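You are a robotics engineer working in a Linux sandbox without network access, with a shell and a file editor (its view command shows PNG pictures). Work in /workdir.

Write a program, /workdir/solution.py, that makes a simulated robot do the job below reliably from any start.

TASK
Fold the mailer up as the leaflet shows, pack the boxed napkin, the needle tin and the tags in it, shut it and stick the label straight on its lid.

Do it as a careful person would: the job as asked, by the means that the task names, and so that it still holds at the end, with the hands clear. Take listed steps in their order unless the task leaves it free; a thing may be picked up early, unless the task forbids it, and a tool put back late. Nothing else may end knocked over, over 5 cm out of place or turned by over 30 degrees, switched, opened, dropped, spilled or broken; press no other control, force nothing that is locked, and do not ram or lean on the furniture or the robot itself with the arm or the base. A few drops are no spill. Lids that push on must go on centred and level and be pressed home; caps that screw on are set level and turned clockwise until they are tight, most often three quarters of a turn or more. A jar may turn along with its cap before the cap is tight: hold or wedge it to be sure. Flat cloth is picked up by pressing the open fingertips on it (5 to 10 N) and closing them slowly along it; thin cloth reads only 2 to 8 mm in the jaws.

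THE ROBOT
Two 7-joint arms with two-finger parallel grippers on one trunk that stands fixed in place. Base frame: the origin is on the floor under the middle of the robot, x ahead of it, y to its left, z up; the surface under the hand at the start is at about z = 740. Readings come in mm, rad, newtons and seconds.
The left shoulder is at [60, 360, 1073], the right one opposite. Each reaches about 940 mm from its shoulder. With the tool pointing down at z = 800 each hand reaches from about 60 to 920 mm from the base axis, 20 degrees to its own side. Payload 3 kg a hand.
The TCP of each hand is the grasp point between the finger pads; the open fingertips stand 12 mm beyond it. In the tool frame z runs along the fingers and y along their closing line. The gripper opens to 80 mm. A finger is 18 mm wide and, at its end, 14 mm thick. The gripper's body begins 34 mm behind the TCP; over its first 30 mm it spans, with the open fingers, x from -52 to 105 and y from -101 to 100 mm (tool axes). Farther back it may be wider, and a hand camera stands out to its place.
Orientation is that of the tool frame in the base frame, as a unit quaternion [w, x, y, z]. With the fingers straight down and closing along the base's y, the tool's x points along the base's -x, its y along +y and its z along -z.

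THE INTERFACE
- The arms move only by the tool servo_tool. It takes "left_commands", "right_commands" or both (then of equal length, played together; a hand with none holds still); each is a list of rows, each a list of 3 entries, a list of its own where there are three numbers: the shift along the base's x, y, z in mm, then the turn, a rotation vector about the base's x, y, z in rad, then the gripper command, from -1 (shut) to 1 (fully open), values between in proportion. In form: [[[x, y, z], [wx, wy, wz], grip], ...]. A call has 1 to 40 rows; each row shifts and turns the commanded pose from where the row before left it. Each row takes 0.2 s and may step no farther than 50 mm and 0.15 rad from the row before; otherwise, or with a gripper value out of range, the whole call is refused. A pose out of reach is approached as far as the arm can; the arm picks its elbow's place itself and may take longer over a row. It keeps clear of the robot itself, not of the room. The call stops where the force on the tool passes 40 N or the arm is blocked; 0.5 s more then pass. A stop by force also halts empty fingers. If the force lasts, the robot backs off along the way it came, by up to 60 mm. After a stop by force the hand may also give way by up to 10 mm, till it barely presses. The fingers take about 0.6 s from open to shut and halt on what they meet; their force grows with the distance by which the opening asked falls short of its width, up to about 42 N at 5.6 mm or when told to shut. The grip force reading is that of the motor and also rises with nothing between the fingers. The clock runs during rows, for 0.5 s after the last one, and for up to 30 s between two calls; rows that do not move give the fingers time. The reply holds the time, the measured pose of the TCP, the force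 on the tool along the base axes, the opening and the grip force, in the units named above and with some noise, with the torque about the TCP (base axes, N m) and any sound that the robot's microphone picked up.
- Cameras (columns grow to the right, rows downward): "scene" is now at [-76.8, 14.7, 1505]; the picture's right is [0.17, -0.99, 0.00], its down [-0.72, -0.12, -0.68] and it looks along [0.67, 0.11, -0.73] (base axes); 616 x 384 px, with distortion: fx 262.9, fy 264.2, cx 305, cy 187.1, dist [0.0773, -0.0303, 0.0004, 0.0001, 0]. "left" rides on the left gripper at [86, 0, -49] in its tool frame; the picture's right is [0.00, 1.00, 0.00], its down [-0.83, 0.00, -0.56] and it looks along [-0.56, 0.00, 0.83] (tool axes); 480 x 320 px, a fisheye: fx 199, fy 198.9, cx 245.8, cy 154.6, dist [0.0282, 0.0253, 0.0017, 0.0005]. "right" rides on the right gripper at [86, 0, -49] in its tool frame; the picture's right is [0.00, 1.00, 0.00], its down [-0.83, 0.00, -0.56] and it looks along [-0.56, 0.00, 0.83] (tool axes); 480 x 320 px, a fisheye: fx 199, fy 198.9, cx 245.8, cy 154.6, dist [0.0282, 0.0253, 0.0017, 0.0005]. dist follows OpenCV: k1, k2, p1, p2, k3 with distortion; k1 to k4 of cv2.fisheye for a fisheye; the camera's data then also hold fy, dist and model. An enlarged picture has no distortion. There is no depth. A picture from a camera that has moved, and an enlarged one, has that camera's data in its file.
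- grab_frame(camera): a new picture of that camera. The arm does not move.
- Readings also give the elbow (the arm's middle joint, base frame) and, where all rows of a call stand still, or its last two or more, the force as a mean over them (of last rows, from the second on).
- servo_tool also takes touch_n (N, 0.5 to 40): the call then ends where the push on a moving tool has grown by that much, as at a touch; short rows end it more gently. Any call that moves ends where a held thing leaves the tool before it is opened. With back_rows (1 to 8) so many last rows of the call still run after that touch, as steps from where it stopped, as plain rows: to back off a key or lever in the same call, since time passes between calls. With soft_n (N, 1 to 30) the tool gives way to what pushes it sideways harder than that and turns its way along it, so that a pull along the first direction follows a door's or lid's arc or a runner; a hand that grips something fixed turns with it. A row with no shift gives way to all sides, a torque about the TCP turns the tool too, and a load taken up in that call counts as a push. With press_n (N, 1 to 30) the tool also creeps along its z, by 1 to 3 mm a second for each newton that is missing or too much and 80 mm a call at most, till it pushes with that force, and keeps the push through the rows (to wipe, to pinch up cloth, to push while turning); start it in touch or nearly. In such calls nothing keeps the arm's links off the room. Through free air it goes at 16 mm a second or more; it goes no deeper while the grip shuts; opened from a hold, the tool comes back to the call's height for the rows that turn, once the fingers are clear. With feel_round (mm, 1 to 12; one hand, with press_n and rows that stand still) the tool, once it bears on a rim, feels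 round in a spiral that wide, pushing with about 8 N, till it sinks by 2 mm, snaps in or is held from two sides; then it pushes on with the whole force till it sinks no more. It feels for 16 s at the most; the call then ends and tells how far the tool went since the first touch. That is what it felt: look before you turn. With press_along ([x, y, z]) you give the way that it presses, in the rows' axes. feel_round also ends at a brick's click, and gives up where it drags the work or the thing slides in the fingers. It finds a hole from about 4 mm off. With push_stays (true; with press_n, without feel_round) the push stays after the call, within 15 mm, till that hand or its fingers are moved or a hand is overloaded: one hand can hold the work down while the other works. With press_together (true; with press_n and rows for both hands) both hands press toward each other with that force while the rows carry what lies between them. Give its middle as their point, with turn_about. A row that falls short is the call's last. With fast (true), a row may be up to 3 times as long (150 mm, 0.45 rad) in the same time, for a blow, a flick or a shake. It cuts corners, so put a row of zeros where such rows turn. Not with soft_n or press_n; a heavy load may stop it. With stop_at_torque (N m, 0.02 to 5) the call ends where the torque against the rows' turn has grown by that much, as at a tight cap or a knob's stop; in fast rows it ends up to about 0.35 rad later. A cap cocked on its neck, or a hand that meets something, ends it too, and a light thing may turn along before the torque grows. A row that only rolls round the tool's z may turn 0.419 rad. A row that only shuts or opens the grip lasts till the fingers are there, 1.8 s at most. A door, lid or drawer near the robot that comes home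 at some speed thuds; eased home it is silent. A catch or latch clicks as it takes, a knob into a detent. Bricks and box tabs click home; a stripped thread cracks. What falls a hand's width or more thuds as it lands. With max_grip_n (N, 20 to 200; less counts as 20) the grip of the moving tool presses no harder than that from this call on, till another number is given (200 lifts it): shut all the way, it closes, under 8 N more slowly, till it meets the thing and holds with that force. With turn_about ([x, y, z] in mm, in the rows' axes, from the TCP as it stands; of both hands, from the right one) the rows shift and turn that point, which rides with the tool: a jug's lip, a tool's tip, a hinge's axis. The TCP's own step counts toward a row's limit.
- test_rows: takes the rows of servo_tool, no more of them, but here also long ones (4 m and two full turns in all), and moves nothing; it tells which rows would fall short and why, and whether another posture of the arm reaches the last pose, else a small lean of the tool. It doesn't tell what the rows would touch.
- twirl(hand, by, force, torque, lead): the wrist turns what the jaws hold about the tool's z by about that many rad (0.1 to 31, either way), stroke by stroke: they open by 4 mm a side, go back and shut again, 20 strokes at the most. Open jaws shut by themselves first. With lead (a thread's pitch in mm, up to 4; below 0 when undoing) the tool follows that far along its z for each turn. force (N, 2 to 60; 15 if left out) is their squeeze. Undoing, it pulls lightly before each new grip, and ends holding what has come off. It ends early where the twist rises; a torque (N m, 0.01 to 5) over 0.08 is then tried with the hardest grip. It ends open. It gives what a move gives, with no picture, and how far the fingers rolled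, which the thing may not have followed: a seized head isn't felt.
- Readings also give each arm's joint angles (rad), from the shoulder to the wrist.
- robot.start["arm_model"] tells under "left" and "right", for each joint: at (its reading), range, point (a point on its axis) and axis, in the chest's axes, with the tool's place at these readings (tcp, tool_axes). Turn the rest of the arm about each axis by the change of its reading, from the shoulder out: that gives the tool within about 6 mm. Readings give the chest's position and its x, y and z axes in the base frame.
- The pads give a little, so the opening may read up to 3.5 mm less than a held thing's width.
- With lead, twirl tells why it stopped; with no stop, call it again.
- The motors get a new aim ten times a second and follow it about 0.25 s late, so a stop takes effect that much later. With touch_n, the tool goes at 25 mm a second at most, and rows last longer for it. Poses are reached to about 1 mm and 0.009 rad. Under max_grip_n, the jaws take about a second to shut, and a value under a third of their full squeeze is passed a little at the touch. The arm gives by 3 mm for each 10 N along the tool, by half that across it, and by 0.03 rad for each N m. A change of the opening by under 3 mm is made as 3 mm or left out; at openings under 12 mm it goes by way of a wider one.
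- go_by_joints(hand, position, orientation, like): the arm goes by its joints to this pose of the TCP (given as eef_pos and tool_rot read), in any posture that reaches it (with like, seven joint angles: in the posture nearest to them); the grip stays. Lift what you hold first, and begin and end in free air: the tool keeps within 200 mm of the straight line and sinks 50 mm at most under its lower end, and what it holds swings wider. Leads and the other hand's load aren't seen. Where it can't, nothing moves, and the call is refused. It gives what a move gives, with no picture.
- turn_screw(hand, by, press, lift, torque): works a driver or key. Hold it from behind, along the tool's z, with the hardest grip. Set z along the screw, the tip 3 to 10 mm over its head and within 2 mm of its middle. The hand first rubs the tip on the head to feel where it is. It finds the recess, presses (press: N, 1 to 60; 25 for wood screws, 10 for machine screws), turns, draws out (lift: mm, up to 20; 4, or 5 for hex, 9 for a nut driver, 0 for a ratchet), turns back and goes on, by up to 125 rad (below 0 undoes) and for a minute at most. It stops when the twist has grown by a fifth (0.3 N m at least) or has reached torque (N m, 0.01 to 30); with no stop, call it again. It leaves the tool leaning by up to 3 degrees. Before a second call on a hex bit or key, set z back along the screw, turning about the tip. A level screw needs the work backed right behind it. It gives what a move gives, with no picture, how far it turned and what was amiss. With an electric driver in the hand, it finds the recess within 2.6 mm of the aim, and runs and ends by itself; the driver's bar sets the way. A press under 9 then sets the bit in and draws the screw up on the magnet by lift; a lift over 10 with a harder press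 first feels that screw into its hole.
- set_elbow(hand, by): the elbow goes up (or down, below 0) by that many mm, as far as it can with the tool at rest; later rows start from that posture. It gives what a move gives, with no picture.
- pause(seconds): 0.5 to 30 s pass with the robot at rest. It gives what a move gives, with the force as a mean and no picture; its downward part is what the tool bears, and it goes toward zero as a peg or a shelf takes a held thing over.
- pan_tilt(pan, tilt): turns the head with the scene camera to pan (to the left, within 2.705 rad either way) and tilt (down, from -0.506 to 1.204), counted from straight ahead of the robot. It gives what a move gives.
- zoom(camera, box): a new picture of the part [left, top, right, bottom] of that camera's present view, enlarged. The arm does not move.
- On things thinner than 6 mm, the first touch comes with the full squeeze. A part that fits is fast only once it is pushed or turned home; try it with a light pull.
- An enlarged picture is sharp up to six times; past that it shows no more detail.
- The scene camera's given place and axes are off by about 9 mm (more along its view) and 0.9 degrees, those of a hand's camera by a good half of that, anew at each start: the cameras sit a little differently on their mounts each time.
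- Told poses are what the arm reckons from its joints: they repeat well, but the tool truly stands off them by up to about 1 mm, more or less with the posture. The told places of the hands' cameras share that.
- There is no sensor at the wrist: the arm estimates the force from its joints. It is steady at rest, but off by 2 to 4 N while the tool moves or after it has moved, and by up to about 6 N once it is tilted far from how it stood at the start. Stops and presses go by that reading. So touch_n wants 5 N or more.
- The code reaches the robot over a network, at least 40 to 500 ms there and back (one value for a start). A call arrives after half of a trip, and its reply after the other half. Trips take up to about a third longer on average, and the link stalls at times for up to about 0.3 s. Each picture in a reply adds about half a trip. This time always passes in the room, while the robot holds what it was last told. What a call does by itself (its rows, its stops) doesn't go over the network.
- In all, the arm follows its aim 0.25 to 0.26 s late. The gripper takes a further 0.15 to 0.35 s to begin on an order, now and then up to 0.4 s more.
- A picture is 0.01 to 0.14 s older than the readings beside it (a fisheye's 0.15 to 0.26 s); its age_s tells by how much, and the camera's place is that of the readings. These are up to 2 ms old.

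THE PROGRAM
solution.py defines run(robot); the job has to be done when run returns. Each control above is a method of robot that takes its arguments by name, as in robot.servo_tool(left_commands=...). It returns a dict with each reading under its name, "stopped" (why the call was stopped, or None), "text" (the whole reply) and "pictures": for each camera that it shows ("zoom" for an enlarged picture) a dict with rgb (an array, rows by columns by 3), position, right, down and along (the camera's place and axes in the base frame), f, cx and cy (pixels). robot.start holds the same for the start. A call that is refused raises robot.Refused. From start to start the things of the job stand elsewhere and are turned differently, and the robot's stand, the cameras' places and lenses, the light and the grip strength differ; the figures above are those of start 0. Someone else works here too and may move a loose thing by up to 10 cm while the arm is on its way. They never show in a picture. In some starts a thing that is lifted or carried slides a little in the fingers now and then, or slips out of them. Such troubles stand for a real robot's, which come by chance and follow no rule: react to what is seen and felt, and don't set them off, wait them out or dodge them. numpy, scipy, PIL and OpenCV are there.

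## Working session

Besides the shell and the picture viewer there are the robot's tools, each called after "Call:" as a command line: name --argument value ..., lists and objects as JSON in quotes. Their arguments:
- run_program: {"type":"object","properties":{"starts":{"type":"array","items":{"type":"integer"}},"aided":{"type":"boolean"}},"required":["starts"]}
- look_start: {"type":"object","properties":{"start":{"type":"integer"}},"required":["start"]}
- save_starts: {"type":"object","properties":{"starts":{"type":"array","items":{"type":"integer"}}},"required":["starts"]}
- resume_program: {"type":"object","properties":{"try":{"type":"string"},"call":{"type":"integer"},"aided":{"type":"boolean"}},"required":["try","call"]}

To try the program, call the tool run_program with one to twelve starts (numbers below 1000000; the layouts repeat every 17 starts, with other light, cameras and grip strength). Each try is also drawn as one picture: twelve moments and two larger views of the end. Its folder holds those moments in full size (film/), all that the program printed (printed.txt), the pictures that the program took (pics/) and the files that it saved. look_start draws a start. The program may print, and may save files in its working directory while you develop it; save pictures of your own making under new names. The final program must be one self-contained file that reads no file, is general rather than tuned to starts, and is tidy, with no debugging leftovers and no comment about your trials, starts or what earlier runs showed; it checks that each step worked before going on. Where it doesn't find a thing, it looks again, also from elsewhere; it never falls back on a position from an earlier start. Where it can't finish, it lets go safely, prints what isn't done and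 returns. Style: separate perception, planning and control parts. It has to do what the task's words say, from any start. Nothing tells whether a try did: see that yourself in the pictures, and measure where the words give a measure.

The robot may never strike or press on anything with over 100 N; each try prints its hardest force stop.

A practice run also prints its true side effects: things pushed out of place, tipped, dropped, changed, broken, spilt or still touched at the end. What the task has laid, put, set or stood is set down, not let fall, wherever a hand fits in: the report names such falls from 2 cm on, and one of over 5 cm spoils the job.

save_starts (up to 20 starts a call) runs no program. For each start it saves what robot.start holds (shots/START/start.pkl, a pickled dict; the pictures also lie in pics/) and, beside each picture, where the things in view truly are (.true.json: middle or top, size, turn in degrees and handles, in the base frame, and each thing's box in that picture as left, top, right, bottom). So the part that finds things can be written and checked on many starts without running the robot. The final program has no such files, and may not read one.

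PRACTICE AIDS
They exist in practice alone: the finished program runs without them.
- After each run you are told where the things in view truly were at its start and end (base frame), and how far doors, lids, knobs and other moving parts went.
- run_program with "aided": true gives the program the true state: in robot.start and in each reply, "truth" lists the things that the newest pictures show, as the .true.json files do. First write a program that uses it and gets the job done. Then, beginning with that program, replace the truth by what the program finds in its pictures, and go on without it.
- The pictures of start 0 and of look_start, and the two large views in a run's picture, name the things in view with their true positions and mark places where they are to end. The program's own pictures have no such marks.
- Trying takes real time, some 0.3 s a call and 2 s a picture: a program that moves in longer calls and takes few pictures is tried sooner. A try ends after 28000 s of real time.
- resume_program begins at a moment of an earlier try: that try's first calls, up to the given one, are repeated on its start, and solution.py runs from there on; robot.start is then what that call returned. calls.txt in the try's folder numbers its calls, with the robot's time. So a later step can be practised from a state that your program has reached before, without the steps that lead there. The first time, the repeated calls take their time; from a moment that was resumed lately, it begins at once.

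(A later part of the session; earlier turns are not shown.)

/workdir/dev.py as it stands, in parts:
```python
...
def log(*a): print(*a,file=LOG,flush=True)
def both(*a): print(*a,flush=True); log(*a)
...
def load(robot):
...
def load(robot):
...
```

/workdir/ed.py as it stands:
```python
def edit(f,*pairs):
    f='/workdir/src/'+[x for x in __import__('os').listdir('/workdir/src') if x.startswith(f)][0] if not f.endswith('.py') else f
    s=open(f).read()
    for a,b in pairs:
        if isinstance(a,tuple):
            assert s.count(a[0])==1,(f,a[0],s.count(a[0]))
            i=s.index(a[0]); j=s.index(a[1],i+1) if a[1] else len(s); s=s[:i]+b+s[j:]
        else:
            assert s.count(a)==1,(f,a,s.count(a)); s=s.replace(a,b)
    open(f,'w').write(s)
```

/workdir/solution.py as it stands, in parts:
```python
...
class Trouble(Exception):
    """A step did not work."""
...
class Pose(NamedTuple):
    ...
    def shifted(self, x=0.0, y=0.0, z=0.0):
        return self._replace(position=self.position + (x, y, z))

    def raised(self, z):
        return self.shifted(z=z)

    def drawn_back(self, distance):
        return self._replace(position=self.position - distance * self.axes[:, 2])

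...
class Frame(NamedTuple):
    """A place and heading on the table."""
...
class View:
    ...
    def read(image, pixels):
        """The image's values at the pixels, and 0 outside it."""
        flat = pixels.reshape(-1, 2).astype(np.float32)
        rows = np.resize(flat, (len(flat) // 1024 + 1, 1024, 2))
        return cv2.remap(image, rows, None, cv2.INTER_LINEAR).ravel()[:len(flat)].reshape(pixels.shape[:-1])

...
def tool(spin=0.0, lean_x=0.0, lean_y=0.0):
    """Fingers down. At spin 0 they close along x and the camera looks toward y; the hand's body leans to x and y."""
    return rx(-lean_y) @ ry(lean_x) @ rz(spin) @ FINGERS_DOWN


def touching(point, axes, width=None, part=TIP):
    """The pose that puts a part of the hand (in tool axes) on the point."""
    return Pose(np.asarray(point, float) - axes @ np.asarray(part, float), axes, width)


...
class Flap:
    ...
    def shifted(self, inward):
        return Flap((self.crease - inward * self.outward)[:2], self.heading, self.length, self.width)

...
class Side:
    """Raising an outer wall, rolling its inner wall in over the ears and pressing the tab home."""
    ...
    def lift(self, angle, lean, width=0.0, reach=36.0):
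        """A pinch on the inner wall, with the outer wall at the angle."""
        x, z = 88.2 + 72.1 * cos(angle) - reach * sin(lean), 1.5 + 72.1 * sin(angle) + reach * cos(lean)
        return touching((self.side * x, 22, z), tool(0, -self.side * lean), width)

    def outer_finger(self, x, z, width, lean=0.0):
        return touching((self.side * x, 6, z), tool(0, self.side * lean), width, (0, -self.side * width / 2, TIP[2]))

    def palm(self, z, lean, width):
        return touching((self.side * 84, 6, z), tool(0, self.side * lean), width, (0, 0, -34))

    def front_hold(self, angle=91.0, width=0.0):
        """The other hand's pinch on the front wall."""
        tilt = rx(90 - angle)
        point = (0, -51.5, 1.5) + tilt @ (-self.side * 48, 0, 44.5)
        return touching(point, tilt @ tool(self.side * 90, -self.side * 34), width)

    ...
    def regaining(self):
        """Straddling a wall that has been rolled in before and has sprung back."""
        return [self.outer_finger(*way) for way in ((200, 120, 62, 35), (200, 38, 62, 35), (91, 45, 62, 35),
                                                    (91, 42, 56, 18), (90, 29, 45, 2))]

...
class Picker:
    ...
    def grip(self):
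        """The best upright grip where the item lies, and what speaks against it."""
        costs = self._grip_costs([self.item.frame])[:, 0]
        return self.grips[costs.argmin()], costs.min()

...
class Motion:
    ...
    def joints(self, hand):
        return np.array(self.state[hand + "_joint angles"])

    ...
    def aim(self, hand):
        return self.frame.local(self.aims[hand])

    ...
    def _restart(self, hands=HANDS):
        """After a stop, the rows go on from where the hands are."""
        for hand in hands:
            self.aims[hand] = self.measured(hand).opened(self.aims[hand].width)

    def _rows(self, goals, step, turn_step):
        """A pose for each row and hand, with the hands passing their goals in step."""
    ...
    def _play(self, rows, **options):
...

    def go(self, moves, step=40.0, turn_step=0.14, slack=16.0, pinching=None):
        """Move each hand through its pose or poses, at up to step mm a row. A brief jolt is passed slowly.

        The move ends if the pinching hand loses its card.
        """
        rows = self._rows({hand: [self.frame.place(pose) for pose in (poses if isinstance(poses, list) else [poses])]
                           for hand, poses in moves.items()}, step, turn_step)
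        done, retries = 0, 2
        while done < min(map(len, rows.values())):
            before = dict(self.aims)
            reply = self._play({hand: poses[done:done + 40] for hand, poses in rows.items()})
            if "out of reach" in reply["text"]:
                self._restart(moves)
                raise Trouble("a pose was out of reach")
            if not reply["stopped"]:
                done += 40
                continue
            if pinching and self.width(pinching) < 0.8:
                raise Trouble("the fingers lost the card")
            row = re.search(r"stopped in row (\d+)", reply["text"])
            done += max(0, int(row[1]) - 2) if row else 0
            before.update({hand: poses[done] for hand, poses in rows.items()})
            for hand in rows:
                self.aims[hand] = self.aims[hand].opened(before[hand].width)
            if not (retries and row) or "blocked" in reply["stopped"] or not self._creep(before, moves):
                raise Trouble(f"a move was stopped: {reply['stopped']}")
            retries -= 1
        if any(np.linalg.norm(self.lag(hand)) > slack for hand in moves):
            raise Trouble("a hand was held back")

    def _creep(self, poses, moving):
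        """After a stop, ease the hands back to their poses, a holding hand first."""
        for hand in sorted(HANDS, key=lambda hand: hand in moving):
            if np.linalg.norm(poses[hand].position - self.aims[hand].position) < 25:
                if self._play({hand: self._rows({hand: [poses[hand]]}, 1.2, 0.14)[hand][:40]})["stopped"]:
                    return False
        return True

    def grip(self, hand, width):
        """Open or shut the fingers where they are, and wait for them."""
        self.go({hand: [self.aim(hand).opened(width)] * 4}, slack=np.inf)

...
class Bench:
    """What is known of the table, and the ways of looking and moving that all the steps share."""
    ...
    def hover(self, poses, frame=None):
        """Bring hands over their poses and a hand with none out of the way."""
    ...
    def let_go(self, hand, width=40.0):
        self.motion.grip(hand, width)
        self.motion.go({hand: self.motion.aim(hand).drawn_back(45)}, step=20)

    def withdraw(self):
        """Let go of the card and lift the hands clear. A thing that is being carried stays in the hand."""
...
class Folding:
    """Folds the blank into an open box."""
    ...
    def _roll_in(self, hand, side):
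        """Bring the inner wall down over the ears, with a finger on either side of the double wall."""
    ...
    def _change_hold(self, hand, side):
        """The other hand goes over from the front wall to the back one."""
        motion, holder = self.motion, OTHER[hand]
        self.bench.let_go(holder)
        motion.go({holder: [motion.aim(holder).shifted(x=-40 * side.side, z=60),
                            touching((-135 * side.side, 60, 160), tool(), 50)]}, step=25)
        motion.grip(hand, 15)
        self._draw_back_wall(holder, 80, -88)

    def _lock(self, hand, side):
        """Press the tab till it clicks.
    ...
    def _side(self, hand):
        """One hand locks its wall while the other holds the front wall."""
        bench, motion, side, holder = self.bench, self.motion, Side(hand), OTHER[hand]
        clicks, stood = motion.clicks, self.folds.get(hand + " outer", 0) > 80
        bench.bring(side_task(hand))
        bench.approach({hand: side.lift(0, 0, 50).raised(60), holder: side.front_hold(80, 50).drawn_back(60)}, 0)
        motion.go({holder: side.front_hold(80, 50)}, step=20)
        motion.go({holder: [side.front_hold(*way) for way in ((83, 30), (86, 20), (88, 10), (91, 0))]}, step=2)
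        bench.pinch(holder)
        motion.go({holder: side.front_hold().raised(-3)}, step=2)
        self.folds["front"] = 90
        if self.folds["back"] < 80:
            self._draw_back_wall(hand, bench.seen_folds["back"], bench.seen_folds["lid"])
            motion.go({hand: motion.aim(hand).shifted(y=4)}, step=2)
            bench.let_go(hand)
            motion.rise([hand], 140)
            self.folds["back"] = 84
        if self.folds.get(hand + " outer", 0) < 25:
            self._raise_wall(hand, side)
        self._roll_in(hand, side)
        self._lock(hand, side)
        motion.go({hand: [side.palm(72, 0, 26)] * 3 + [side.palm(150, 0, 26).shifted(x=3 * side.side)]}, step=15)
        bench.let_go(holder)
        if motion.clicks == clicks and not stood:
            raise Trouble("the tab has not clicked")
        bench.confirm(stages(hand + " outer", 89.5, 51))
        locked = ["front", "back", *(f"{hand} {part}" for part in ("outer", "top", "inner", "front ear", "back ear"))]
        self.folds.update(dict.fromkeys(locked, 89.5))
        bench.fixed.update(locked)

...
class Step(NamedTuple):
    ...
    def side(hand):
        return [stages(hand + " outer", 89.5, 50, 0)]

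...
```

```bash
cd /workdir; grep -H "_change_hold" runs/1[01]*/log.txt runs/09*/log.txt | grep -v swing | cut -c1-220 | head -30; grep -H "out of reach" runs/*/log.txt | cut -c1-260 | tail -30; grep -n "def side_task" -A14 src/*.py
```

```text
runs/106_start31/log.txt:  _change_hold:2028      t848 r at(134,60,160) lag(-1,0,0) F(-1,-2,0) w50 | F90.7 B81 L-89 lo90 lt69 li111 lfe90 lbe90 lw90 rw90
runs/106_start31/log.txt:  _change_hold:2030      t850 l at(-85,5,24) lag(1,-1,0) F(-1,-1,4) w15 | F90.7 B81 L-89 lo90 lt68 li109 lfe90 lbe90 lw90 rw90
runs/109_start39/log.txt:  _change_hold:2059      t821 r at(135,61,160) lag(0,1,0) F(0,-1,-1) w50 | F90.2 B82 L-89 lo90 lt72 li108 lfe90 lbe90 lw90 rw93
runs/109_start39/log.txt:  _change_hold:2061      t823 l at(-85,6,25) lag(1,0,1) F(-1,0,1) w12 | F90.2 B81 L-88 lo90 lt63 li114 lfe90 lbe90 lw90 rw93
runs/109_start42/log.txt:  _change_hold:2059      t968 r at(135,61,160) lag(0,1,0) F(0,0,2) w50 | F90.4 B80 L-88 lo90 lt65 li115 lfe90 lbe90 lw90 rw92
runs/109_start42/log.txt:  _change_hold:2061      t969 l at(-85,6,25) lag(0,0,1) F(-2,-1,4) w15 | F90.4 B80 L-88 lo90 lt64 li112 lfe90 lbe90 lw90 rw92
runs/109_start46/log.txt:  _change_hold:2059      t858 r at(134,58,157) lag(-1,-2,-3) F(1,2,0) w50 | F68 B81 lo90 lt59 li120 lfe90 lbe90 lw90 ri86 rw94
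runs/109_start46/log.txt:  _change_hold:2061      t860 l at(-86,6,25) lag(-1,0,1) F(0,0,-1) w15 | F68 B81 lo90 lt54 li118 lfe90 lbe90 lw90 ri86 rw94
runs/109_start46/log.txt:  TROUBLE ('a pose was out of reach',) ['left_side:2111', '_side:2100', '_lock:2075', '_change_hold:2058', 'let_go:1782', 'go:1472'] F82 B82 L-78 T66 lo90 lt77 li104 lfe90 lbe90 lw90 rt4 ri86 rfe
runs/110_start51/log.txt:  _change_hold:2083      t976 r at(136,61,160) lag(1,1,0) F(1,-1,0) w49 | F91.0 B81 L-89 lo90 lt67 li113 lfe90 lbe90 lw90 rw91
runs/110_start51/log.txt:  _change_hold:2085      t979 l at(-85,6,25) lag(0,0,0) F(-1,0,5) w16 | F91.0 B80 L-88 lo90 lt63 li111 lfe90 lbe90 lw90 rw91
runs/110_start62/log.txt:  _change_hold:2083      t844 r at(135,60,160) lag(0,0,0) F(0,0,0) w50 | F90.0 B82 L-89 lo90 lt78 li103 lfe90 lbe90 lw90 rw94
runs/110_start62/log.txt:  _change_hold:2085      t846 l at(-86,6,24) lag(0,0,0) F(1,0,0) w16 | F90.0 B82 L-89 lo90 lt74 li105 lfe90 lbe89 lw90 rw94
runs/110_start67/log.txt:  _change_hold:2083      t889 r at(135,60,160) lag(0,0,0) F(0,0,1) w49 | F90.6 B82 L-89 lo90 lt75 li105 lfe90 lbe90 lw90 rw92
runs/110_start67/log.txt:  _change_hold:2085      t891 l at(-86,6,24) lag(-1,0,0) F(1,0,-1) w15 | F90.6 B82 L-89 lo90 lt72 li106 lfe90 lbe90 lw90 rw92
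runs/098_start2/log.txt:  _change_hold:1959      t804 r at(136,61,160) lag(1,1,0) F(1,-2,1) w50 | F90.4 B82 L-89 lo90 lt77 li103 lfe90 lbe90 lw91 rw95
runs/098_start2/log.txt:  _change_hold:1961      t805 l at(-87,6,24) lag(-1,0,0) F(1,3,1) w15 | F90.4 B82 L-89 lo90 lt74 li105 lfe90 lbe89 lw91 rw95
runs/099_start26/log.txt:  _change_hold:1998      t966 r at(135,60,159) lag(0,0,-1) F(2,-3,-2) w50 | F90.3 B81 L-88 lo90 lt70 li110 lfe90 lbe90 lw91 rw88
runs/099_start26/log.txt:  _change_hold:2000      t969 l at(-86,6,25) lag(0,0,1) F(1,2,3) w16 | F90.3 B81 L-87 lo90 lt64 li109 lfe90 lbe90 lw91 rw88
runs/099_start26/log.txt:  TROUBLE ('a pose was out of reach',) ['left_side:2050', '_side:2039', '_lock:2014', '_change_hold:2001', '_draw_back_wall:1948', 'go:1425'] F90.3 B81 L-87 T67 lo90 lt65 li109 lfe90 lbe90 lw91 r
runs/082_start15/log.txt:   ! _erect_back:1472 ['right hand out of reach, approached as far as the arm can: row 8 (row 8: the arm is stretched; short by 8.0 mm and 0.017 rad)']
runs/082_start15/log.txt:TROUBLE a pose was out of reach ['right_side:1521', '_side:1502', '_erect_back:1472', 'go:30', 'go:1092']
runs/089_start0/log.txt:   ! _descend:1956 ['right hand out of reach, approached as far as the arm can: row 2 (row 2: the arm is stretched; short by 12.0 mm and 0.0 rad)']
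runs/089_start0/log.txt:  TROUBLE ('a pose was out of reach',) ['needle_tin:2053', '_stow:2039', '_take:1991', '_shift:1964', '_descend:1956', 'go:1366'] F89 B89 L-86 T66 lo90 lt95 li84 lfe89 lbe89 lw92 ro90 rt92 ri87 rfe89 rbe89 rw91
runs/089_start0/log.txt:   ! let_go:1659 ['right hand out of reach, approached as far as the arm can: row 1 (row 1: the arm is stretched; short by 9.0 mm and 0.0 rad)']
runs/089_start0/log.txt:  TROUBLE ('a pose was out of reach',) ['perform:2217', 'withdraw:1668', 'let_go:1659', 'go:1366'] F89 B89 L-86 T66 lo90 lt95 li84 lfe89 lbe89 lw92 ro90 rt92 ri87 rfe89 rbe89 rw91
runs/095_start0/log.txt:   ! _ears:1868 ['right hand out of reach, approached as far as the arm can: row 23 (row 23: joint 7 at its end (1 is at the shoulder); short by 2.0 mm and 0.052 rad)']
runs/095_start0/log.txt:  TROUBLE ('a pose was out of reach',) ['perform:2262', 'right_ears:1882', '_ears:1868', 'go:1379'] F76 B76 L-86 T67 li78 lfe-20 lbe-21 lw90 rt3 ri87 rfe68 rbe92 rw96
runs/095_start0/log.txt:   ! hover:1494 ['right hand out of reach, approached as far as the arm can: row 2 (row 2: joint 2, 7 at its end (1 is at the shoulder); short by 31.0 mm and 0.017 rad)']
runs/095_start0/log.txt:  TROUBLE ('a pose was out of reach',) ['perform:2261', 'reassess:1636', 'hover:1494', 'go:1379'] F76 B76 L-86 T67 lt3 li77 lfe-20 lbe-21 lw90 rt3 ri87 rfe68 rbe92 rw96
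runs/095_start0/log.txt:   ! _ears:1868 ['right hand out of reach, approached as far as the arm can: row 23 (row 23: joint 7 at its end (1 is at the shoulder); short by 2.0 mm and 0.052 rad)']
runs/095_start0/log.txt:  TROUBLE ('a pose was out of reach',) ['perform:2262', 'right_ears:1882', '_ears:1868', 'go:1379'] F76 B76 L-86 T67 li78 lfe-20 lbe-21 lw90 rt3 ri87 rfe68 rbe92 rw96
runs/095_start0/log.txt:   ! hover:1494 ['right hand out of reach, approached as far as the arm can: row 2 (row 2: joint 2, 7 at its end (1 is at the shoulder); short by 31.0 mm and 0.017 rad)']
runs/095_start0/log.txt:  TROUBLE ('a pose was out of reach',) ['leave:2278', 'hover:1494', 'go:1379'] F76 B76 L-86 T67 lt3 li77 lfe-20 lbe-21 lw90 rt3 ri87 rfe68 rbe92 rw96
runs/099_start26/log.txt:   ! _draw_back_wall:1948 ['right hand out of reach, approached as far as the arm can: row 5 (row 5: the arm is stretched; short by 6.0 mm and 0.017 rad)']
runs/099_start26/log.txt:  TROUBLE ('a pose was out of reach',) ['left_side:2050', '_side:2039', '_lock:2014', '_change_hold:2001', '_draw_back_wall:1948', 'go:1425'] F90.3 B81 L-87 T67 lo90 lt65 li109 lfe90 lbe90 lw91 rt4 ri86 rfe89 rbe88 rw88
runs/109_start46/log.txt:   ! let_go:1782 ['right hand out of reach, approached as far as the arm can: row 3 (row 3: the arm would meet the other arm; short by 15.0 mm and 0.0 rad)']
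runs/109_start46/log.txt:  TROUBLE ('a pose was out of reach',) ['left_side:2111', '_side:2100', '_lock:2075', '_change_hold:2058', 'let_go:1782', 'go:1472'] F82 B82 L-78 T66 lo90 lt77 li104 lfe90 lbe90 lw90 rt4 ri86 rfe85 rbe92 rw95
src/p4_moves.py:462:def side_task(hand):
src/p4_moves.py-463-    side = Side(hand)
src/p4_moves.py-464-    poses = side.lift(0, 0, 50), side.raising()[-1], side.behind()[-1], side.palm(55, -5, 8)
src/p4_moves.py-465-    holds = [(OTHER[hand], side.front_hold(82, 50)), *((either, wing_grip(either)) for either in HANDS)]
src/p4_moves.py-466-    return Task(Frame(530, 210, -90), [(hand, pose) for pose in poses] + holds, grid((-88, 88), (-35,), (0,)))
src/p4_moves.py-467-
src/p4_moves.py-468-
src/p4_moves.py-469-def wings_task():
src/p4_moves.py-470-    poses = [(hand, beside_wing(hand, -88, 22)) for hand in HANDS]
src/p4_moves.py-471-    return Task(Frame(530, 210, -90), poses, grid((-88, 88), (-35,), (0,)))
src/p4_moves.py-472-
src/p4_moves.py-473-
src/p4_moves.py-474-def box_task(label_grip):
src/p4_moves.py-475-    """Packing, shutting and labelling. The box is turned so that the hand with the label can come to it."""
src/p4_moves.py-476-    poses = [("left", pose) for pose in (LID_LIFTING[0], lid_tucking(0)[-2], on_lid(63))]
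```

```bash
cd /workdir; awk '/==== begin left_side/{p=1} /==== begin right_side/{p=0} p' runs/109_start46/log.txt | sed -e 's/  */ /g' | cut -c1-200 | grep -vE "hover|approach|_raise_wall" | head -120; for f in 549_left 550_right 553_left 554_right 502_left 503_right; do python3 -c "
import json;p=json.load(open('runs/117_start83/pics/$f.json'));print('$f',p.get('position'),p.get('along'))"; done
```

```text
==== begin left_side
 SEE see:1663 1 (501,230,-105) sup 176 mis 0.10 err[-2.9 2.7] yaw-0.3 li103/86 lw86/87 T70/66 F57/54 B64/67 L-84/-86 lfe87/90 lbe90/89
 SEE see:1663 1 (500,230,-105) sup 122 mis 0.17 err[-3.3 2.9] yaw-0.3 li96/86 lw83/87 F57/54 B65/67 L-84/-86 lfe85/90 lbe89/89 rbe96/92
 take_hold:1820 t734 l at(-160,0,36) lag(0,0,0) F(0,0,-1) w50 | F54 B67 L-86 lt5 li86 lfe90 lbe89 lw87 rbe92
 pinch:1776 t736 l at(-160,0,36) lag(0,0,0) F(0,0,-1) w3 | F54 B67 L-86 lt4 li85 lfe90 lbe89 lw87 rbe92
 slide:1814 t738 l at(-143,-7,36) lag(0,0,0) F(-1,1,-2) w3 | F54 B68 L-86 lt5 li85 lfe90 lbe89 lw87 rbe92
 let_go:1781 t740 l at(-159,0,36) lag(0,0,0) F(0,2,-2) w50 | F54 B68 L-86 lt5 li85 lfe90 lbe89 lw87 rbe92
 let_go:1782 t741 l at(-159,0,81) lag(0,0,0) F(1,1,-2) w50 | F54 B68 L-86 T66 lt5 li85 lfe90 lbe89 lw87
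 SEE see:1663 2 (530,209,-90) sup 304 mis 0.05 err[-0.2 2.2] yaw0.2 li91/85 ri91/86 lw91/87 F56/54 lfe96/90 lbe93/89 rfe94/87 rbe97/92
 SEE see:1663 2 (530,208,-90) sup 222 mis 0.12 err[-1. 1.9] yaw0.0 li92/85 ri91/86 F56/54 lfe94/90 lbe92/89 rfe96/87 rbe96/92
 _side:2086 t755 r at(48,-59,45) lag(0,0,0) F(1,3,0) w50 | F40 lt5 li85 lfe90 lbe89 ri86 rfe87 rbe92
 _side:2087 t757 r at(47,-49,51) lag(-1,2,5) F(0,5,8) w8 | F66 lt5 li85 lfe90 lbe89 ri86 rfe85 rbe92
 pinch:1776 t759 r at(47,-49,51) lag(-1,2,5) F(0,4,8) w8 | F66 lt5 li85 lfe90 lbe89 ri86 rfe85 rbe92
 _side:2089 t760 r at(47,-49,51) lag(-1,2,8) F(1,2,14) w8 | F66 lt5 li85 lfe90 lbe89 ri86 rfe85 rbe92
 _draw_back_wall:2009 t763 l at(-73,136,69) lag(0,0,0) F(-1,1,-1) w50 | F66 B71 L-85 T66 lbe89 lw87 ri86 rfe85 rbe92
 pinch:1776 t765 l at(-76,137,69) lag(-3,0,1) F(-5,2,1) w3 | F67 B81 L-100 T66 lbe89 lw90 ri86 rfe85 rbe92
 _draw_back_wall:2012 t769 l at(-78,117,71) lag(-5,3,1) F(-9,6,2) w3 | F71 B92.7 L-112 T66 lbe89 lw92 ri86 rfe85 rbe92
 _side:2093 t770 l at(-76,119,70) lag(-3,1,0) F(-8,3,-1) w3 | F70 B92.7 L-111 T66 lbe89 lw91 ri86 rfe85 rbe92
 let_go:1781 t773 l at(-78,119,71) lag(-5,1,1) F(1,0,0) w40 | F70 B85 L-90 T66 lbe89 lw90 ri86 rfe85 rbe92
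 let_go:1782 t774 l at(-73,110,115) lag(0,0,0) F(1,0,-1) w40 | F70 B84 L-90 T66 lbe89 lw90 ri86 rfe85 rbe92
 _side:2095 t776 l at(-73,111,141) lag(0,0,-1) F(1,0,-3) w40 | F70 L-90 T66 lbe89 lw90 rt4 ri86 rfe85 rbe92
 pinch:1776 t781 l at(-165,22,37) lag(-4,0,0) F(-10,0,-2) w3 | F70 lt7 li86 lfe90 lbe89 ri86 rfe85 rbe92
 _roll_in:2034 t805 l at(-210,6,98) lag(0,0,0) F(1,0,0) w62 | F69 lo28 lt9 li46 lfe90 rt4 ri86 rfe85 rbe92
 _roll_in:2035 t811 l at(-77,6,78) lag(0,0,0) F(1,0,0) w62 | F68 B84 lo81 lt12 li83 lfe90 lbe89 rfe85 rbe92
 ! _roll_in:2036 ['stopped in row 8 (left hand): the force on the tool passed its limit at 47 N (the readings are from after the stop); the commanded pose is now the mea']
 STOP _roll_in:2036 stopped in row 8 (left hand): the force on the tool passed its limit a
 ! _roll_in:2036 ['stopped in row 8 (left hand): the force on the tool passed its limit at 44 N (the readings are from after the stop); the commanded pose is now the mea']
 STOP _roll_in:2036 stopped in row 8 (left hand): the force on the tool passed its limit a
 _roll_in:2036 t829 l at(-74,8,38) lag(-6,2,9) F(-14,1,14) w47 | F71 B81 lo93 lt14 li116 lfe97 lbe107 rfe85 rbe92
 _roll_in:2038 t831 l at(-88,9,36) lag(-5,3,7) F(-9,4,10) w18 | F71 B81 lo90 lt36 li126 lfe90 lbe90 rfe85 rbe92
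 _lock:2073 t833 r at(50,-50,52) lag(2,3,9) F(7,6,20) w7 | F71 B81 lo90 lt42 li122 lfe90 lbe91 rfe85 rbe92
 _press_tab:2044 t835 l at(-92,8,35) lag(-6,2,6) F(-13,2,9) w11 | F71 B81 lo90 lt52 li124 lfe90 lbe90 rfe85 rbe92
 _press_tab:2045 t836 l at(-92,8,35) lag(-6,2,6) F(-13,2,8) w10 | F70 B81 lo90 lt55 li123 lfe90 lbe90 rfe85 rbe92
 _press_tab:2048 t838 l at(-92,8,35) lag(-6,2,6) F(-12,3,8) w11 | F70 B81 lo90 lt54 li122 lfe90 lbe90 rfe85 rbe92
 _press_tab:2051 t840 l at(-92,9,35) lag(-5,2,11) F(-12,2,17) w11 | F70 B81 lo90 lt55 li122 lfe90 lbe90 rfe85 rbe92
 _press_tab:2051 t841 l at(-92,8,31) lag(-5,2,10) F(-11,1,18) w11 | F70 B81 lo90 lt56 li122 lfe90 lbe90 rfe85 rbe92
 _press_tab:2051 t842 l at(-92,9,28) lag(-6,2,10) F(-14,1,19) w11 | F70 B81 lo90 lt57 li122 lfe90 lbe90 rfe85 rbe92
 _press_tab:2051 t843 l at(-92,9,25) lag(-5,2,10) F(-14,1,19) w12 | F69 B81 lo90 lt56 li122 lfe90 lbe90 rfe85 rbe92
 _press_tab:2051 t844 l at(-92,9,25) lag(-5,3,13) F(-13,-1,27) w11 | F69 B81 lo90 lt56 li122 lfe90 lbe90 rfe85 rbe92
 _press_tab:2051 t846 l at(-92,9,25) lag(-5,3,15) F(-13,-3,31) w11 | F69 B81 lo90 lt56 li122 lfe90 lbe90 rfe85 rbe92
 _press_tab:2053 t851 l at(-92,8,25) lag(-6,1,1) F(-13,4,-1) w11 | F68 B81 lo90 lt57 li121 lfe90 lbe90 rfe85 rbe92
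 let_go:1781 t853 r at(47,-55,41) lag(-1,-2,-2) F(-2,3,-1) w40 | F68 B81 lo90 lt58 li121 lfe90 lbe90 rfe85 rbe92
 let_go:1782 t855 r at(72,-55,78) lag(-1,-2,-2) F(0,3,-1) w40 | F68 B81 lo90 lt58 li121 lfe90 lbe90 ri86 rfe85
 _change_hold:2059 t858 r at(134,58,157) lag(-1,-2,-3) F(1,2,0) w50 | F68 B81 lo90 lt59 li120 lfe90 lbe90 lw90 ri86 rw94
 _change_hold:2061 t860 l at(-86,6,25) lag(-1,0,1) F(0,0,-1) w15 | F68 B81 lo90 lt54 li118 lfe90 lbe90 lw90 ri86 rw94
 _draw_back_wall:2009 t862 r at(72,118,80) lag(-2,-1,-3) F(0,3,1) w50 | F68 B81 L-88 lo90 lt54 li119 lfe90 lbe90 rbe92 rw94
 pinch:1776 t864 r at(72,119,80) lag(-1,-1,-3) F(2,2,2) w3 | F68 B81 L-88 lo90 lt53 li119 lfe90 lbe90 rbe92 rw90
 _draw_back_wall:2012 t867 r at(72,108,81) lag(-1,-2,-3) F(2,2,1) w3 | F68 B90.1 L-97 lo90 lt52 li120 lfe90 lbe90 rbe92 rw90
 _press_tab:2044 t869 l at(-88,5,30) lag(-2,-1,1) F(-5,0,-1) w9 | F68 B90.1 L-97 lo90 lt58 li121 lfe90 lbe90 rbe92 rw92
 _press_tab:2045 t870 l at(-88,5,30) lag(-2,-1,1) F(-3,1,-2) w9 | F68 B90.1 L-97 lo90 lt59 li121 lfe90 lbe90 rbe92 rw92
 _press_tab:2048 t872 l at(-88,6,30) lag(-2,0,1) F(-3,-1,-2) w10 | F68 B90.1 L-97 lo90 lt59 li120 lfe90 lbe90 rbe92 rw92
 _press_tab:2051 t874 l at(-88,6,26) lag(-2,0,2) F(-2,2,-2) w10 | F68 B90.1 L-97 lo90 lt60 li120 lfe90 lbe90 rbe92 rw91
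 _press_tab:2051 t875 l at(-88,6,25) lag(-2,0,4) F(-4,0,6) w10 | F68 B90.1 L-97 lo90 lt60 li119 lfe90 lbe90 rbe92 rw91
 _press_tab:2051 t877 l at(-88,6,25) lag(-1,0,7) F(-4,-2,13) w10 | F68 B90.1 L-97 lo90 lt60 li120 lfe90 lbe90 rbe92 rw91
 _press_tab:2051 t878 l at(-88,7,25) lag(-1,1,10) F(-2,-2,17) w10 | F68 B90.1 L-97 lo90 lt60 li120 lfe90 lbe90 rbe92 rw91
 _press_tab:2051 t879 l at(-88,7,25) lag(-1,1,13) F(-3,-5,25) w10 | F68 B90.1 L-97 lo90 lt60 li119 lfe90 lbe90 rbe92 rw91
 _press_tab:2051 t880 l at(-88,7,25) lag(-1,1,14) F(-3,-7,30) w10 | F67 B90.1 L-97 lo90 lt61 li119 lfe90 lbe90 rbe92 rw91
 _press_tab:2051 t881 l at(-88,7,25) lag(-1,1,16) F(-6,-8,35) w10 | F67 B90.1 L-97 lo90 lt61 li119 lfe90 lbe90 rbe92 rw91
 _press_tab:2053 t887 l at(-88,6,25) lag(-2,0,1) F(-3,1,-1) w10 | F67 B90.3 L-97 lo90 lt61 li119 lfe90 lbe90 rbe92 rw90
 _lock:2073 t889 r at(72,111,81) lag(-1,-2,-4) F(2,0,1) w3 | F67 B90.3 L-97 lo90 lt60 li119 lfe90 lbe90 rbe92 rw90
 _press_tab:2044 t890 l at(-87,6,30) lag(-2,0,1) F(-5,2,-1) w9 | F67 B90.2 L-96 lo90 lt59 li120 lfe90 lbe90 rbe92 rw92
 _press_tab:2045 t892 l at(-88,6,30) lag(-2,0,1) F(-3,2,-2) w9 | F67 B90.2 L-96 lo90 lt59 li120 lfe90 lbe90 rbe92 rw92
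 _press_tab:2048 t894 l at(-88,6,30) lag(-2,0,1) F(-3,1,-1) w10 | F67 B90.2 L-96 lo90 lt59 li120 lfe90 lbe90 rbe92 rw92
 _press_tab:2051 t896 l at(-88,6,26) lag(-1,0,2) F(-2,2,0) w10 | F67 B90.1 L-96 lo90 lt60 li119 lfe90 lbe90 rbe92 rw90
 _press_tab:2051 t897 l at(-88,7,25) lag(-1,1,4) F(-3,0,6) w10 | F67 B90.1 L-97 lo90 lt60 li119 lfe90 lbe90 rbe92 rw90
 _press_tab:2051 t899 l at(-88,7,25) lag(-1,1,7) F(-3,-2,11) w10 | F67 B90.1 L-97 lo90 lt60 li119 lfe90 lbe90 rbe92 rw90
 _press_tab:2051 t900 l at(-88,7,25) lag(-1,1,10) F(-4,-5,18) w10 | F67 B90.1 L-97 lo90 lt61 li119 lfe90 lbe90 rbe92 rw90
 _press_tab:2051 t901 l at(-88,7,25) lag(-1,1,12) F(-5,-7,26) w10 | F67 B90.0 L-97 lo90 lt61 li118 lfe90 lbe90 rbe92 rw90
 _press_tab:2051 t902 l at(-88,7,24) lag(-1,1,14) F(-5,-6,30) w10 | F67 B90.0 L-97 lo90 lt62 li118 lfe90 lbe90 rbe92 rw90
 _press_tab:2053 t908 l at(-87,6,26) lag(-2,0,2) F(-2,0,-3) w10 | F66 B89.5 L-96 lo90 lt61 li118 lfe90 lbe90 rbe92 rw90
 _lock:2073 t910 r at(74,109,82) lag(0,0,-3) F(3,4,0) w3 | F66 B89.5 L-96 lo90 lt61 li119 lfe90 lbe90 rbe92 rw90
 _press_tab:2044 t911 l at(-88,5,30) lag(-2,-1,1) F(-5,-1,-2) w9 | F66 B89.5 L-96 lo90 lt60 li120 lfe90 lbe90 rbe92 rw92
 _press_tab:2045 t913 l at(-88,5,30) lag(-2,-1,1) F(-6,-1,-1) w9 | F66 B89.5 L-96 lo90 lt60 li120 lfe90 lbe90 rbe92 rw92
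 _press_tab:2048 t914 l at(-88,5,30) lag(-2,-1,1) F(-5,-2,-3) w10 | F66 B89.5 L-96 lo90 lt60 li119 lfe90 lbe90 rbe92 rw92
 _press_tab:2051 t917 l at(-88,6,26) lag(-2,0,1) F(-3,-1,-1) w10 | F66 B89.5 L-96 lo90 lt61 li119 lfe90 lbe90 rbe92 rw91
 _press_tab:2051 t918 l at(-88,6,25) lag(-2,0,4) F(-3,-2,3) w10 | F66 B89.6 L-96 lo90 lt61 li119 lfe90 lbe90 rbe92 rw91
 _press_tab:2051 t919 l at(-88,6,25) lag(-2,0,7) F(-4,-5,11) w10 | F66 B89.6 L-96 lo90 lt61 li119 lfe90 lbe90 rbe92 rw91
 _press_tab:2051 t920 l at(-88,6,25) lag(-2,0,10) F(-5,-7,18) w10 | F66 B89.6 L-96 lo90 lt61 li119 lfe90 lbe90 rbe92 rw90
 _press_tab:2051 t922 l at(-88,6,25) lag(-1,0,12) F(-7,-11,26) w10 | F66 B89.9 L-96 lo90 lt63 li117 lfe90 lbe90 rbe92 rw91
 _press_tab:2051 t923 l at(-88,7,24) lag(-1,0,14) F(-7,-10,30) w10 | F66 B90.0 L-96 lo90 lt64 li116 lfe90 lbe90 rbe92 rw90
 _press_tab:2053 t928 l at(-88,5,25) lag(-2,-1,1) F(-4,1,-2) w10 | F66 B90.3 L-96 lo90 lt62 li118 lfe90 lbe90 rbe92 rw90
 _side:2101 t931 l at(-88,6,106) lag(-1,0,2) F(1,0,-1) w26 | F66 B86.5 L-77 lo82 lt40 li85 lfe86 lbe89 rbe92 rw98
 let_go:1781 t933 r at(72,108,81) lag(-1,-1,-3) F(-1,1,-1) w40 | B81 L-78 T66 lo53 lt36 li62 lfe86 lbe89 rbe92 rw95
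 let_go:1782 t934 r at(72,99,126) lag(-1,-1,-3) F(-1,3,-2) w40 | L-78 T66 lo53 lt36 li62 lfe86 lbe89 lw90 rbe92 rw95
 TROUBLE ('the tab has not clicked',) ['perform:2425', 'left_side:2111', '_side:2104'] F66 B81 L-78 T66 lo53 lt36 li62 lfe86 lbe89 lw90 rt4 ri86 rfe85 rbe92 rw95
 withdraw:1787 t935 l at(-89,6,107) lag(-1,0,2) F(1,0,-2) w26 r at(71,98,122) lag(-1,-2,-3) F(-1,3,-2) w40 | L-78 T66 lo53 lt36 li62 lfe86 lbe89 lw90 rbe92 rw95
 let_go:1781 t936 l at(-89,6,107) lag(-1,0,2) F(1,0,-2) w29 | L-78 T66 lo53 lt36 li62 lfe86 lbe89 lw90 rbe92 rw95
 let_go:1782 t938 l at(-89,6,152) lag(-1,0,2) F(0,1,-1) w29 | B81 L-78 T66 lt36 li62 lfe86 lbe89 lw90 rbe92 rw95
 let_go:1781 t939 r at(71,98,123) lag(-1,-2,-3) F(-1,3,-2) w40 | B81 L-78 T66 lt36 li62 lfe86 lbe89 lw90 rbe92 rw95
 let_go:1782 t940 r at(71,91,166) lag(-1,-1,-4) F(-1,3,-1) w40 | L-78 T66 lo53 lt36 li62 lfe86 lbe89 lw90 rbe92 rw95
 withdraw:1795 t942 l at(-88,6,177) lag(-1,0,2) F(1,0,-1) w29 r at(71,91,191) lag(-1,-1,-4) F(1,3,-2) w40 | L-78 T66 lo53 lt36 li62 lfe86 lbe89 lw90 rbe92 rw95
 SEE reassess:1743 2 (531,205,-89) sup 300 mis 0.16 err[-0.7 2.1] yaw0.1 
 LIKE reassess:1745 left outer [50] true 53 {'89.5': -3124, '50': 0, '0': -4214}
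 SEE reassess:1743 2 (531,205,-89) sup 294 mis 0.16 err[-1.2 2.1] yaw0.1 
 LIKE reassess:1745 left outer [50] true 53 {'89.5': -3171, '50': 0, '0': -4174}
 SEE see:1663 2 (531,206,-89) sup 328 mis 0.02 err[0.3 2.3] yaw0.3 li55/62 ri91/86 lw94/90 F68/66 lfe95/86 lbe92/89 rfe93/85 rbe98/92 lo54/53 lt43/36
 SEE see:1663 2 (531,206,-89) sup 163 mis 0.46 err[-0.4 2.1] yaw0.0 li57/62 ri91/86 lw95/90 F90/66 lfe92/86 lbe93/89 rfe92/85 rbe97/92 lo53/53 lt40/36
 SEE see:1666 3 (531,205,-89) sup 272 mis 0.34 err[-0.5 2.2] yaw0.1 li66/62 ri91/86 lw92/90 F92/66 lfe92/86 lbe92/89 rfe92/85 rbe98/92 lo53/53 lt32/36
 SEE see:1668 3 (531,205,-89) sup 272 mis 0.34 err[-0.5 2.2] yaw0.1 li66/62 ri91/86 lw92/90 F92/66 lfe92/86 lbe92/89 rfe92/85 rbe98/92 lo53/53 lt32/36
 SEE see:1670 1 (531,206,-89) sup 112 mis 0.02 err[0.4 2.1] yaw0.2 li62/62 ri90/86 lw92/90 F91/66 lfe92/86 lbe92/89 rfe92/85 rbe92/92 lo53/53 lt37/36
 _side:2086 t971 r at(48,-60,45) lag(0,-1,0) F(0,2,-1) w50 | F66 lo53 lt36 li62 lfe86 lbe89 lw90 rfe85 rbe92
 _side:2087 t973 r at(48,-51,48) lag(0,0,2) F(-2,4,2) w5 | F84 lo52 lt36 li62 lfe86 lbe89 ri86 rfe85 rbe92
 pinch:1776 t975 r at(48,-51,48) lag(0,0,2) F(-2,4,2) w5 | F84 lo52 lt36 li62 lfe86 lbe89 ri86 rfe85 rbe92
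 _side:2089 t976 r at(48,-50,46) lag(0,0,3) F(-2,4,4) w5 | F85 lo52 lt36 li62 lfe86 lbe89 ri86 rfe85 rbe92
 _roll_in:2032 t987 l at(-68,7,30) lag(0,1,0) F(1,1,-3) w45 | F84 B81 lo87 lt44 li98 lfe89 lbe89 rfe85 rbe92
 _roll_in:2038 t989 l at(-83,7,29) lag(0,1,0) F(2,2,-2) w16 | F85 B81 lo90 lt53 li121 lfe90 lbe90 rfe85 rbe92
 _lock:2073 t990 r at(48,-53,44) lag(0,0,1) F(-4,4,2) w5 | F84 B81 lo90 lt54 li121 lfe90 lbe90 rfe85 rbe92
 _press_tab:2044 t992 l at(-84,6,30) lag(1,0,1) F(5,-1,-1) w9 | F84 B81 lo90 lt59 li120 lfe90 lbe90 rfe85 rbe92
 _press_tab:2045 t994 l at(-84,6,30) lag(2,0,1) F(1,0,-2) w9 | F84 B81 lo90 lt59 li120 lfe90 lbe90 rfe85 rbe92
 _press_tab:2048 t995 l at(-84,6,30) lag(2,0,1) F(1,0,-2) w9 | F84 B81 lo90 lt60 li119 lfe90 lbe90 rfe85 rbe92
 _press_tab:2051 t997 l at(-85,7,28) lag(2,1,3) F(3,-3,5) w10 | F84 B81 lo90 lt61 li119 lfe90 lbe90 rfe85 rbe92
 _press_tab:2051 t998 l at(-85,8,25) lag(2,2,4) F(3,0,6) w10 | F84 B81 lo90 lt61 li118 lfe90 lbe90 rfe85 rbe92
 _press_tab:2051 t1000 l at(-85,8,25) lag(2,2,7) F(3,-3,11) w10 | F84 B81 lo90 lt62 li117 lfe90 lbe90 rfe85 rbe92
 _press_tab:2051 t1001 l at(-85,8,24) lag(1,2,9) F(3,-6,20) w10 | F83 B81 lo90 lt69 li111 lfe90 lbe90 rfe85 rbe92
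 _press_tab:2051 t1002 l at(-85,8,24) lag(1,2,12) F(2,-9,28) w10 | F83 B81 lo90 lt70 li110 lfe90 lbe90 rfe85 rbe92
 _press_tab:2051 t1004 l at(-85,8,24) lag(1,2,14) F(2,-9,30) w10 | F83 B81 lo90 lt72 li109 lfe90 lbe90 rfe85 rbe92
 _press_tab:2053 t1009 l at(-85,7,24) lag(0,0,0) F(3,1,-2) w10 | F83 B82 lo90 lt77 li103 lfe89 lbe90 rfe85 rbe92
 let_go:1781 t1011 r at(48,-53,43) lag(0,0,0) F(-1,3,-1) w40 | F82 B82 lo90 lt77 li104 lfe90 lbe90 rfe85 rbe92
 TROUBLE ('a pose was out of reach',) ['left_side:2111', '_side:2100', '_lock:2075', '_change_hold:2058', 'let_go:1782', 'go:1472'] F82 B82 L-78 T66 lo90 lt77 li104 lfe90 lbe90 lw90 rt4 ri86 rfe85 rbe
 let_go:1782 t1012 r at(64,-53,67) lag(0,0,0) F(-1,3,-1) w40 | F82 B82 lo90 lt77 li104 lfe90 lbe90 rfe85 rbe92
549_left [468.6, 366.3, 976.4] [0.5622, -0.0011, -0.827]
550_right [448.0, 161.0, 1023.0] [0.177, -0.0022, -0.9843]
553_left [467.4, 366.1, 923.9] [0.5619, -0.0013, -0.8272]
554_right [447.4, 161.3, 956.6] [0.1772, -0.0028, -0.9841]
502_left [467.1, 367.9, 923.5] [0.5636, 0.0016, -0.826]
503_right [446.4, 163.2, 956.2] [0.1747, -0.006, -0.9846]
```

```bash
cd /workdir; cp -r src src_v2; echo '{}' > cfg.json; cat build.sh; python3 - <<'E'
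from ed import edit
edit('p6',
('''    def go(self, moves, step=40.0, turn_step=0.14, slack=16.0, pinching=None):
        """Move each hand through its pose or poses, at up to step mm a row. A brief jolt is passed slowly.

        The move ends if the pinching hand loses its card.
''','''    def go(self, moves, step=40.0, turn_step=0.14, slack=16.0, pinching=None, partly=False):
        """Move each hand through its pose or poses, at up to step mm a row. A brief jolt is passed slowly.

        The move ends if the pinching hand loses its card. With partly, as far as the arm can go is far enough.
'''),
('''                self._restart(moves)
                raise Trouble("a pose was out of reach")
''','''                self._restart(moves)
                if partly:
                    return
                raise Trouble("a pose was out of reach")
'''),
('''        """After a stop, ease the hands back to their poses, a holding hand first."""
''','''        """After a stop, ease the hands back to their poses, a holding hand first. Card may slide in the fingers."""
'''),
('''                if self._play({hand: self._rows({hand: [poses[hand]]}, 1.2, 0.14)[hand][:40]})["stopped"]:
                    return False
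''','''                stop = self._play({hand: self._rows({hand: [poses[hand]]}, 1.2, 0.14)[hand][:40]})["stopped"]
                if stop and "left the tool" not in stop:
                    return False
'''))
edit('p7',
('''drawn_back(45)}, step=20)

    def withdraw''','''drawn_back(45)}, step=20, partly=True)

    def withdraw'''),
('''        motion.go({holder: [motion.aim(holder).shifted(x=-40 * side.side, z=60),
                            touching((-135 * side.side, 60, 160), tool(), 50)]}, step=25)
''','''        outward = [motion.aim(holder).shifted(x=-x * side.side, z=z) for x, z in ((35, 12), (50, 60))]
        motion.go({holder: outward + [touching((-135 * side.side, 60, 160), tool(), 50)]}, step=25)
'''),
('''        self._roll_in(hand, side)
        self._lock(hand, side)
''','''        try:
            self._roll_in(hand, side)
            self._lock(hand, side)
        except Trouble:
            motion.grip(hand, 80)  # An unlocked inner wall clings to narrow fingers like a barb.
            raise
'''))
E
cat > air.py <<'E'

def run(robot):
    b=Bench(robot); m=b.motion; side=Side('left'); F=Folding(b); b.pinch=lambda h: m.grip(h,3)
    n=int(round(robot.start['left_eef_pos'][0]*10))
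    for fr in ((531,207,-89.5),(545,222,-93),(518,198,-86)):
        b.mailer=m.frame=Frame(*fr); both('== frame',fr)
        try:
            b.hover({}); b.hover({"left": touching((-90, 30, 260), tool(-90))})
            poses={'left': side.lift(0,0,50).raised(60), 'right': side.front_hold(80,50).drawn_back(60)}
            b.hover(poses); m.go({h:p.raised(25) for h,p in poses.items()},step=25); m.go(poses,step=12)
            m.go({'right':side.front_hold(80,50)},step=20); m.go({'right':side.front_hold().raised(-3).shifted(y=-2.5)},step=2)
            log('before',m.joints('left').round(2).tolist(),m.joints('right').round(2).tolist())
            m.go({'left':side.regaining()},step=6); m.go({'left':[side.outer_finger(90,29,15,2)]}); m.go({'left':side.palm(70,-2,8)},step=2)
            log('after',m.joints('left').round(2).tolist(),m.joints('right').round(2).tolist())
            F._change_hold('left',side); both('changed')
        except Trouble as e: both('trouble',e)
        m.grip('left',80); b.withdraw()
E
./build.sh dev; cat air.py >> solution.py; python3 -c "import ast;ast.parse(open('solution.py').read())"
```

```text
#!/bin/sh
# build.sh [dev]: concatenate the parts into solution.py
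cd /workdir; cat src/p[0-9]*.py > prog.py; cp prog.py solution.py
[ "$1" = dev ] && cat >> solution.py <<'X'


exec(compile(open('/workdir/dev.py').read(), '/workdir/dev.py', 'exec'))
X
python3 -m py_compile solution.py
```

Call:
run_program --starts '[83]' --aided true

```text
start 83: the program ran to its end; ended at 168 s after 85 calls; force stops 0; side effects: none; picture: runs/118_start83/film.png
truly, at the start (base frame, mm): mailer middle [498.0, 267.0, 741.0], turned -35.0 degrees; boxed napkin middle [609.0, -213.0, 754.0], turned -9.0 degrees; mailer inside top [500.0, 270.0, 743.0], turned -35.0 degrees; needle tin middle [547.0, -283.0, 754.0], turned -16.0 degrees; tags middle [641.0, -300.0, 754.0], turned -7.0 degrees; label middle [626.0, -119.0, 821.0], turned -11.0 degrees; mailer right back ear middle [634.0, 274.0, 741.0], turned to 0.0 degrees (shut 90.0, open 0.0); mailer right outer wall middle [598.0, 198.0, 741.0], turned to -0.0 degrees (shut 90.0, open 0.0); mailer back wall middle [546.0, 336.0, 741.0], turned to -0.0 degrees (shut 90.0, open 0.0); mailer right wall top middle [627.0, 178.0, 741.0], turned to -0.0 degrees (shut 90.0, open 0.0); mailer right front ear middle [540.0, 138.0, 741.0], turned to -0.0 degrees (shut 90.0, open 0.0); mailer right inner wall middle [656.0, 158.0, 741.0], turned to -0.0 degrees (shut 90.0, open 0.0); mailer right lid wing middle [676.0, 347.0, 741.0], turned to 0.0 degrees (shut 90.0, open 0.0); mailer front wall middle [451.0, 198.0, 741.0], turned to 0.0 degrees (shut 90.0, open 0.0); mailer lid middle [593.0, 404.0, 741.0], turned to -0.0 degrees (shut 90.0, open 0.0); order board middle [617.0, -169.0, 743.0], turned -11.0 degrees
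truly, at the end (base frame, mm): mailer middle [498.0, 267.0, 741.0], turned -35.0 degrees; boxed napkin middle [609.0, -213.0, 754.0], turned -9.0 degrees; mailer inside top [500.0, 270.0, 743.0], turned -35.0 degrees; needle tin middle [547.0, -283.0, 754.0], turned -16.0 degrees; tags middle [641.0, -300.0, 754.0], turned -7.0 degrees; label middle [626.0, -119.0, 821.0], turned -11.0 degrees; mailer back wall middle [546.0, 336.0, 741.0], turned to -0.0 degrees (shut 90.0, open 0.0); mailer front wall middle [451.0, 198.0, 741.0], turned to 0.0 degrees (shut 90.0, open 0.0); mailer right back ear middle [634.0, 274.0, 741.0], turned to 0.0 degrees (shut 90.0, open 0.0); mailer right outer wall middle [598.0, 198.0, 741.0], turned to -0.0 degrees (shut 90.0, open 0.0); mailer left back ear middle [456.0, 396.0, 741.0], turned to 0.0 degrees (shut 90.0, open 0.0); mailer left outer wall middle [399.0, 336.0, 741.0], turned to -0.0 degrees (shut 90.0, open 0.0); mailer lid middle [593.0, 404.0, 741.0], turned to -0.0 degrees (shut 90.0, open 0.0); mailer right front ear middle [540.0, 138.0, 741.0], turned to -0.0 degrees (shut 90.0, open 0.0); mailer right wall top middle [627.0, 178.0, 741.0], turned to -0.0 degrees (shut 90.0, open 0.0); mailer left front ear middle [363.0, 260.0, 741.0], turned to -0.0 degrees (shut 90.0, open 0.0)
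truly, parts that move: mailer right back ear turns from 90 (shut) to 0 (open) degrees: 0 at the start, 0 to 0 on the way, 0 at the end; mailer right outer wall turns from 90 (shut) to 0 (open) degrees: -0 at the start, -0 to -0 on the way, -0 at the end; mailer back wall turns from 90 (shut) to 0 (open) degrees: -0 at the start, -0 to -0 on the way, -0 at the end; mailer right wall top turns from 90 (shut) to 0 (open) degrees: -0 at the start, -0 to -0 on the way, -0 at the end; mailer right front ear turns from 90 (shut) to 0 (open) degrees: -0 at the start, -0 to -0 on the way, -0 at the end; mailer right inner wall turns from 90 (shut) to 0 (open) degrees: -0 at the start, -0 to -0 on the way, -0 at the end; mailer right lid wing turns from 90 (shut) to 0 (open) degrees: 0 at the start, 0 to 0 on the way, 0 at the end; mailer front wall turns from 90 (shut) to 0 (open) degrees: 0 at the start, 0 to 0 on the way, 0 at the end
== frame (531, 207, -89.5)
changed
== frame (545, 222, -93)
trouble a pose was out of reach
== frame (518, 198, -86)
changed
```

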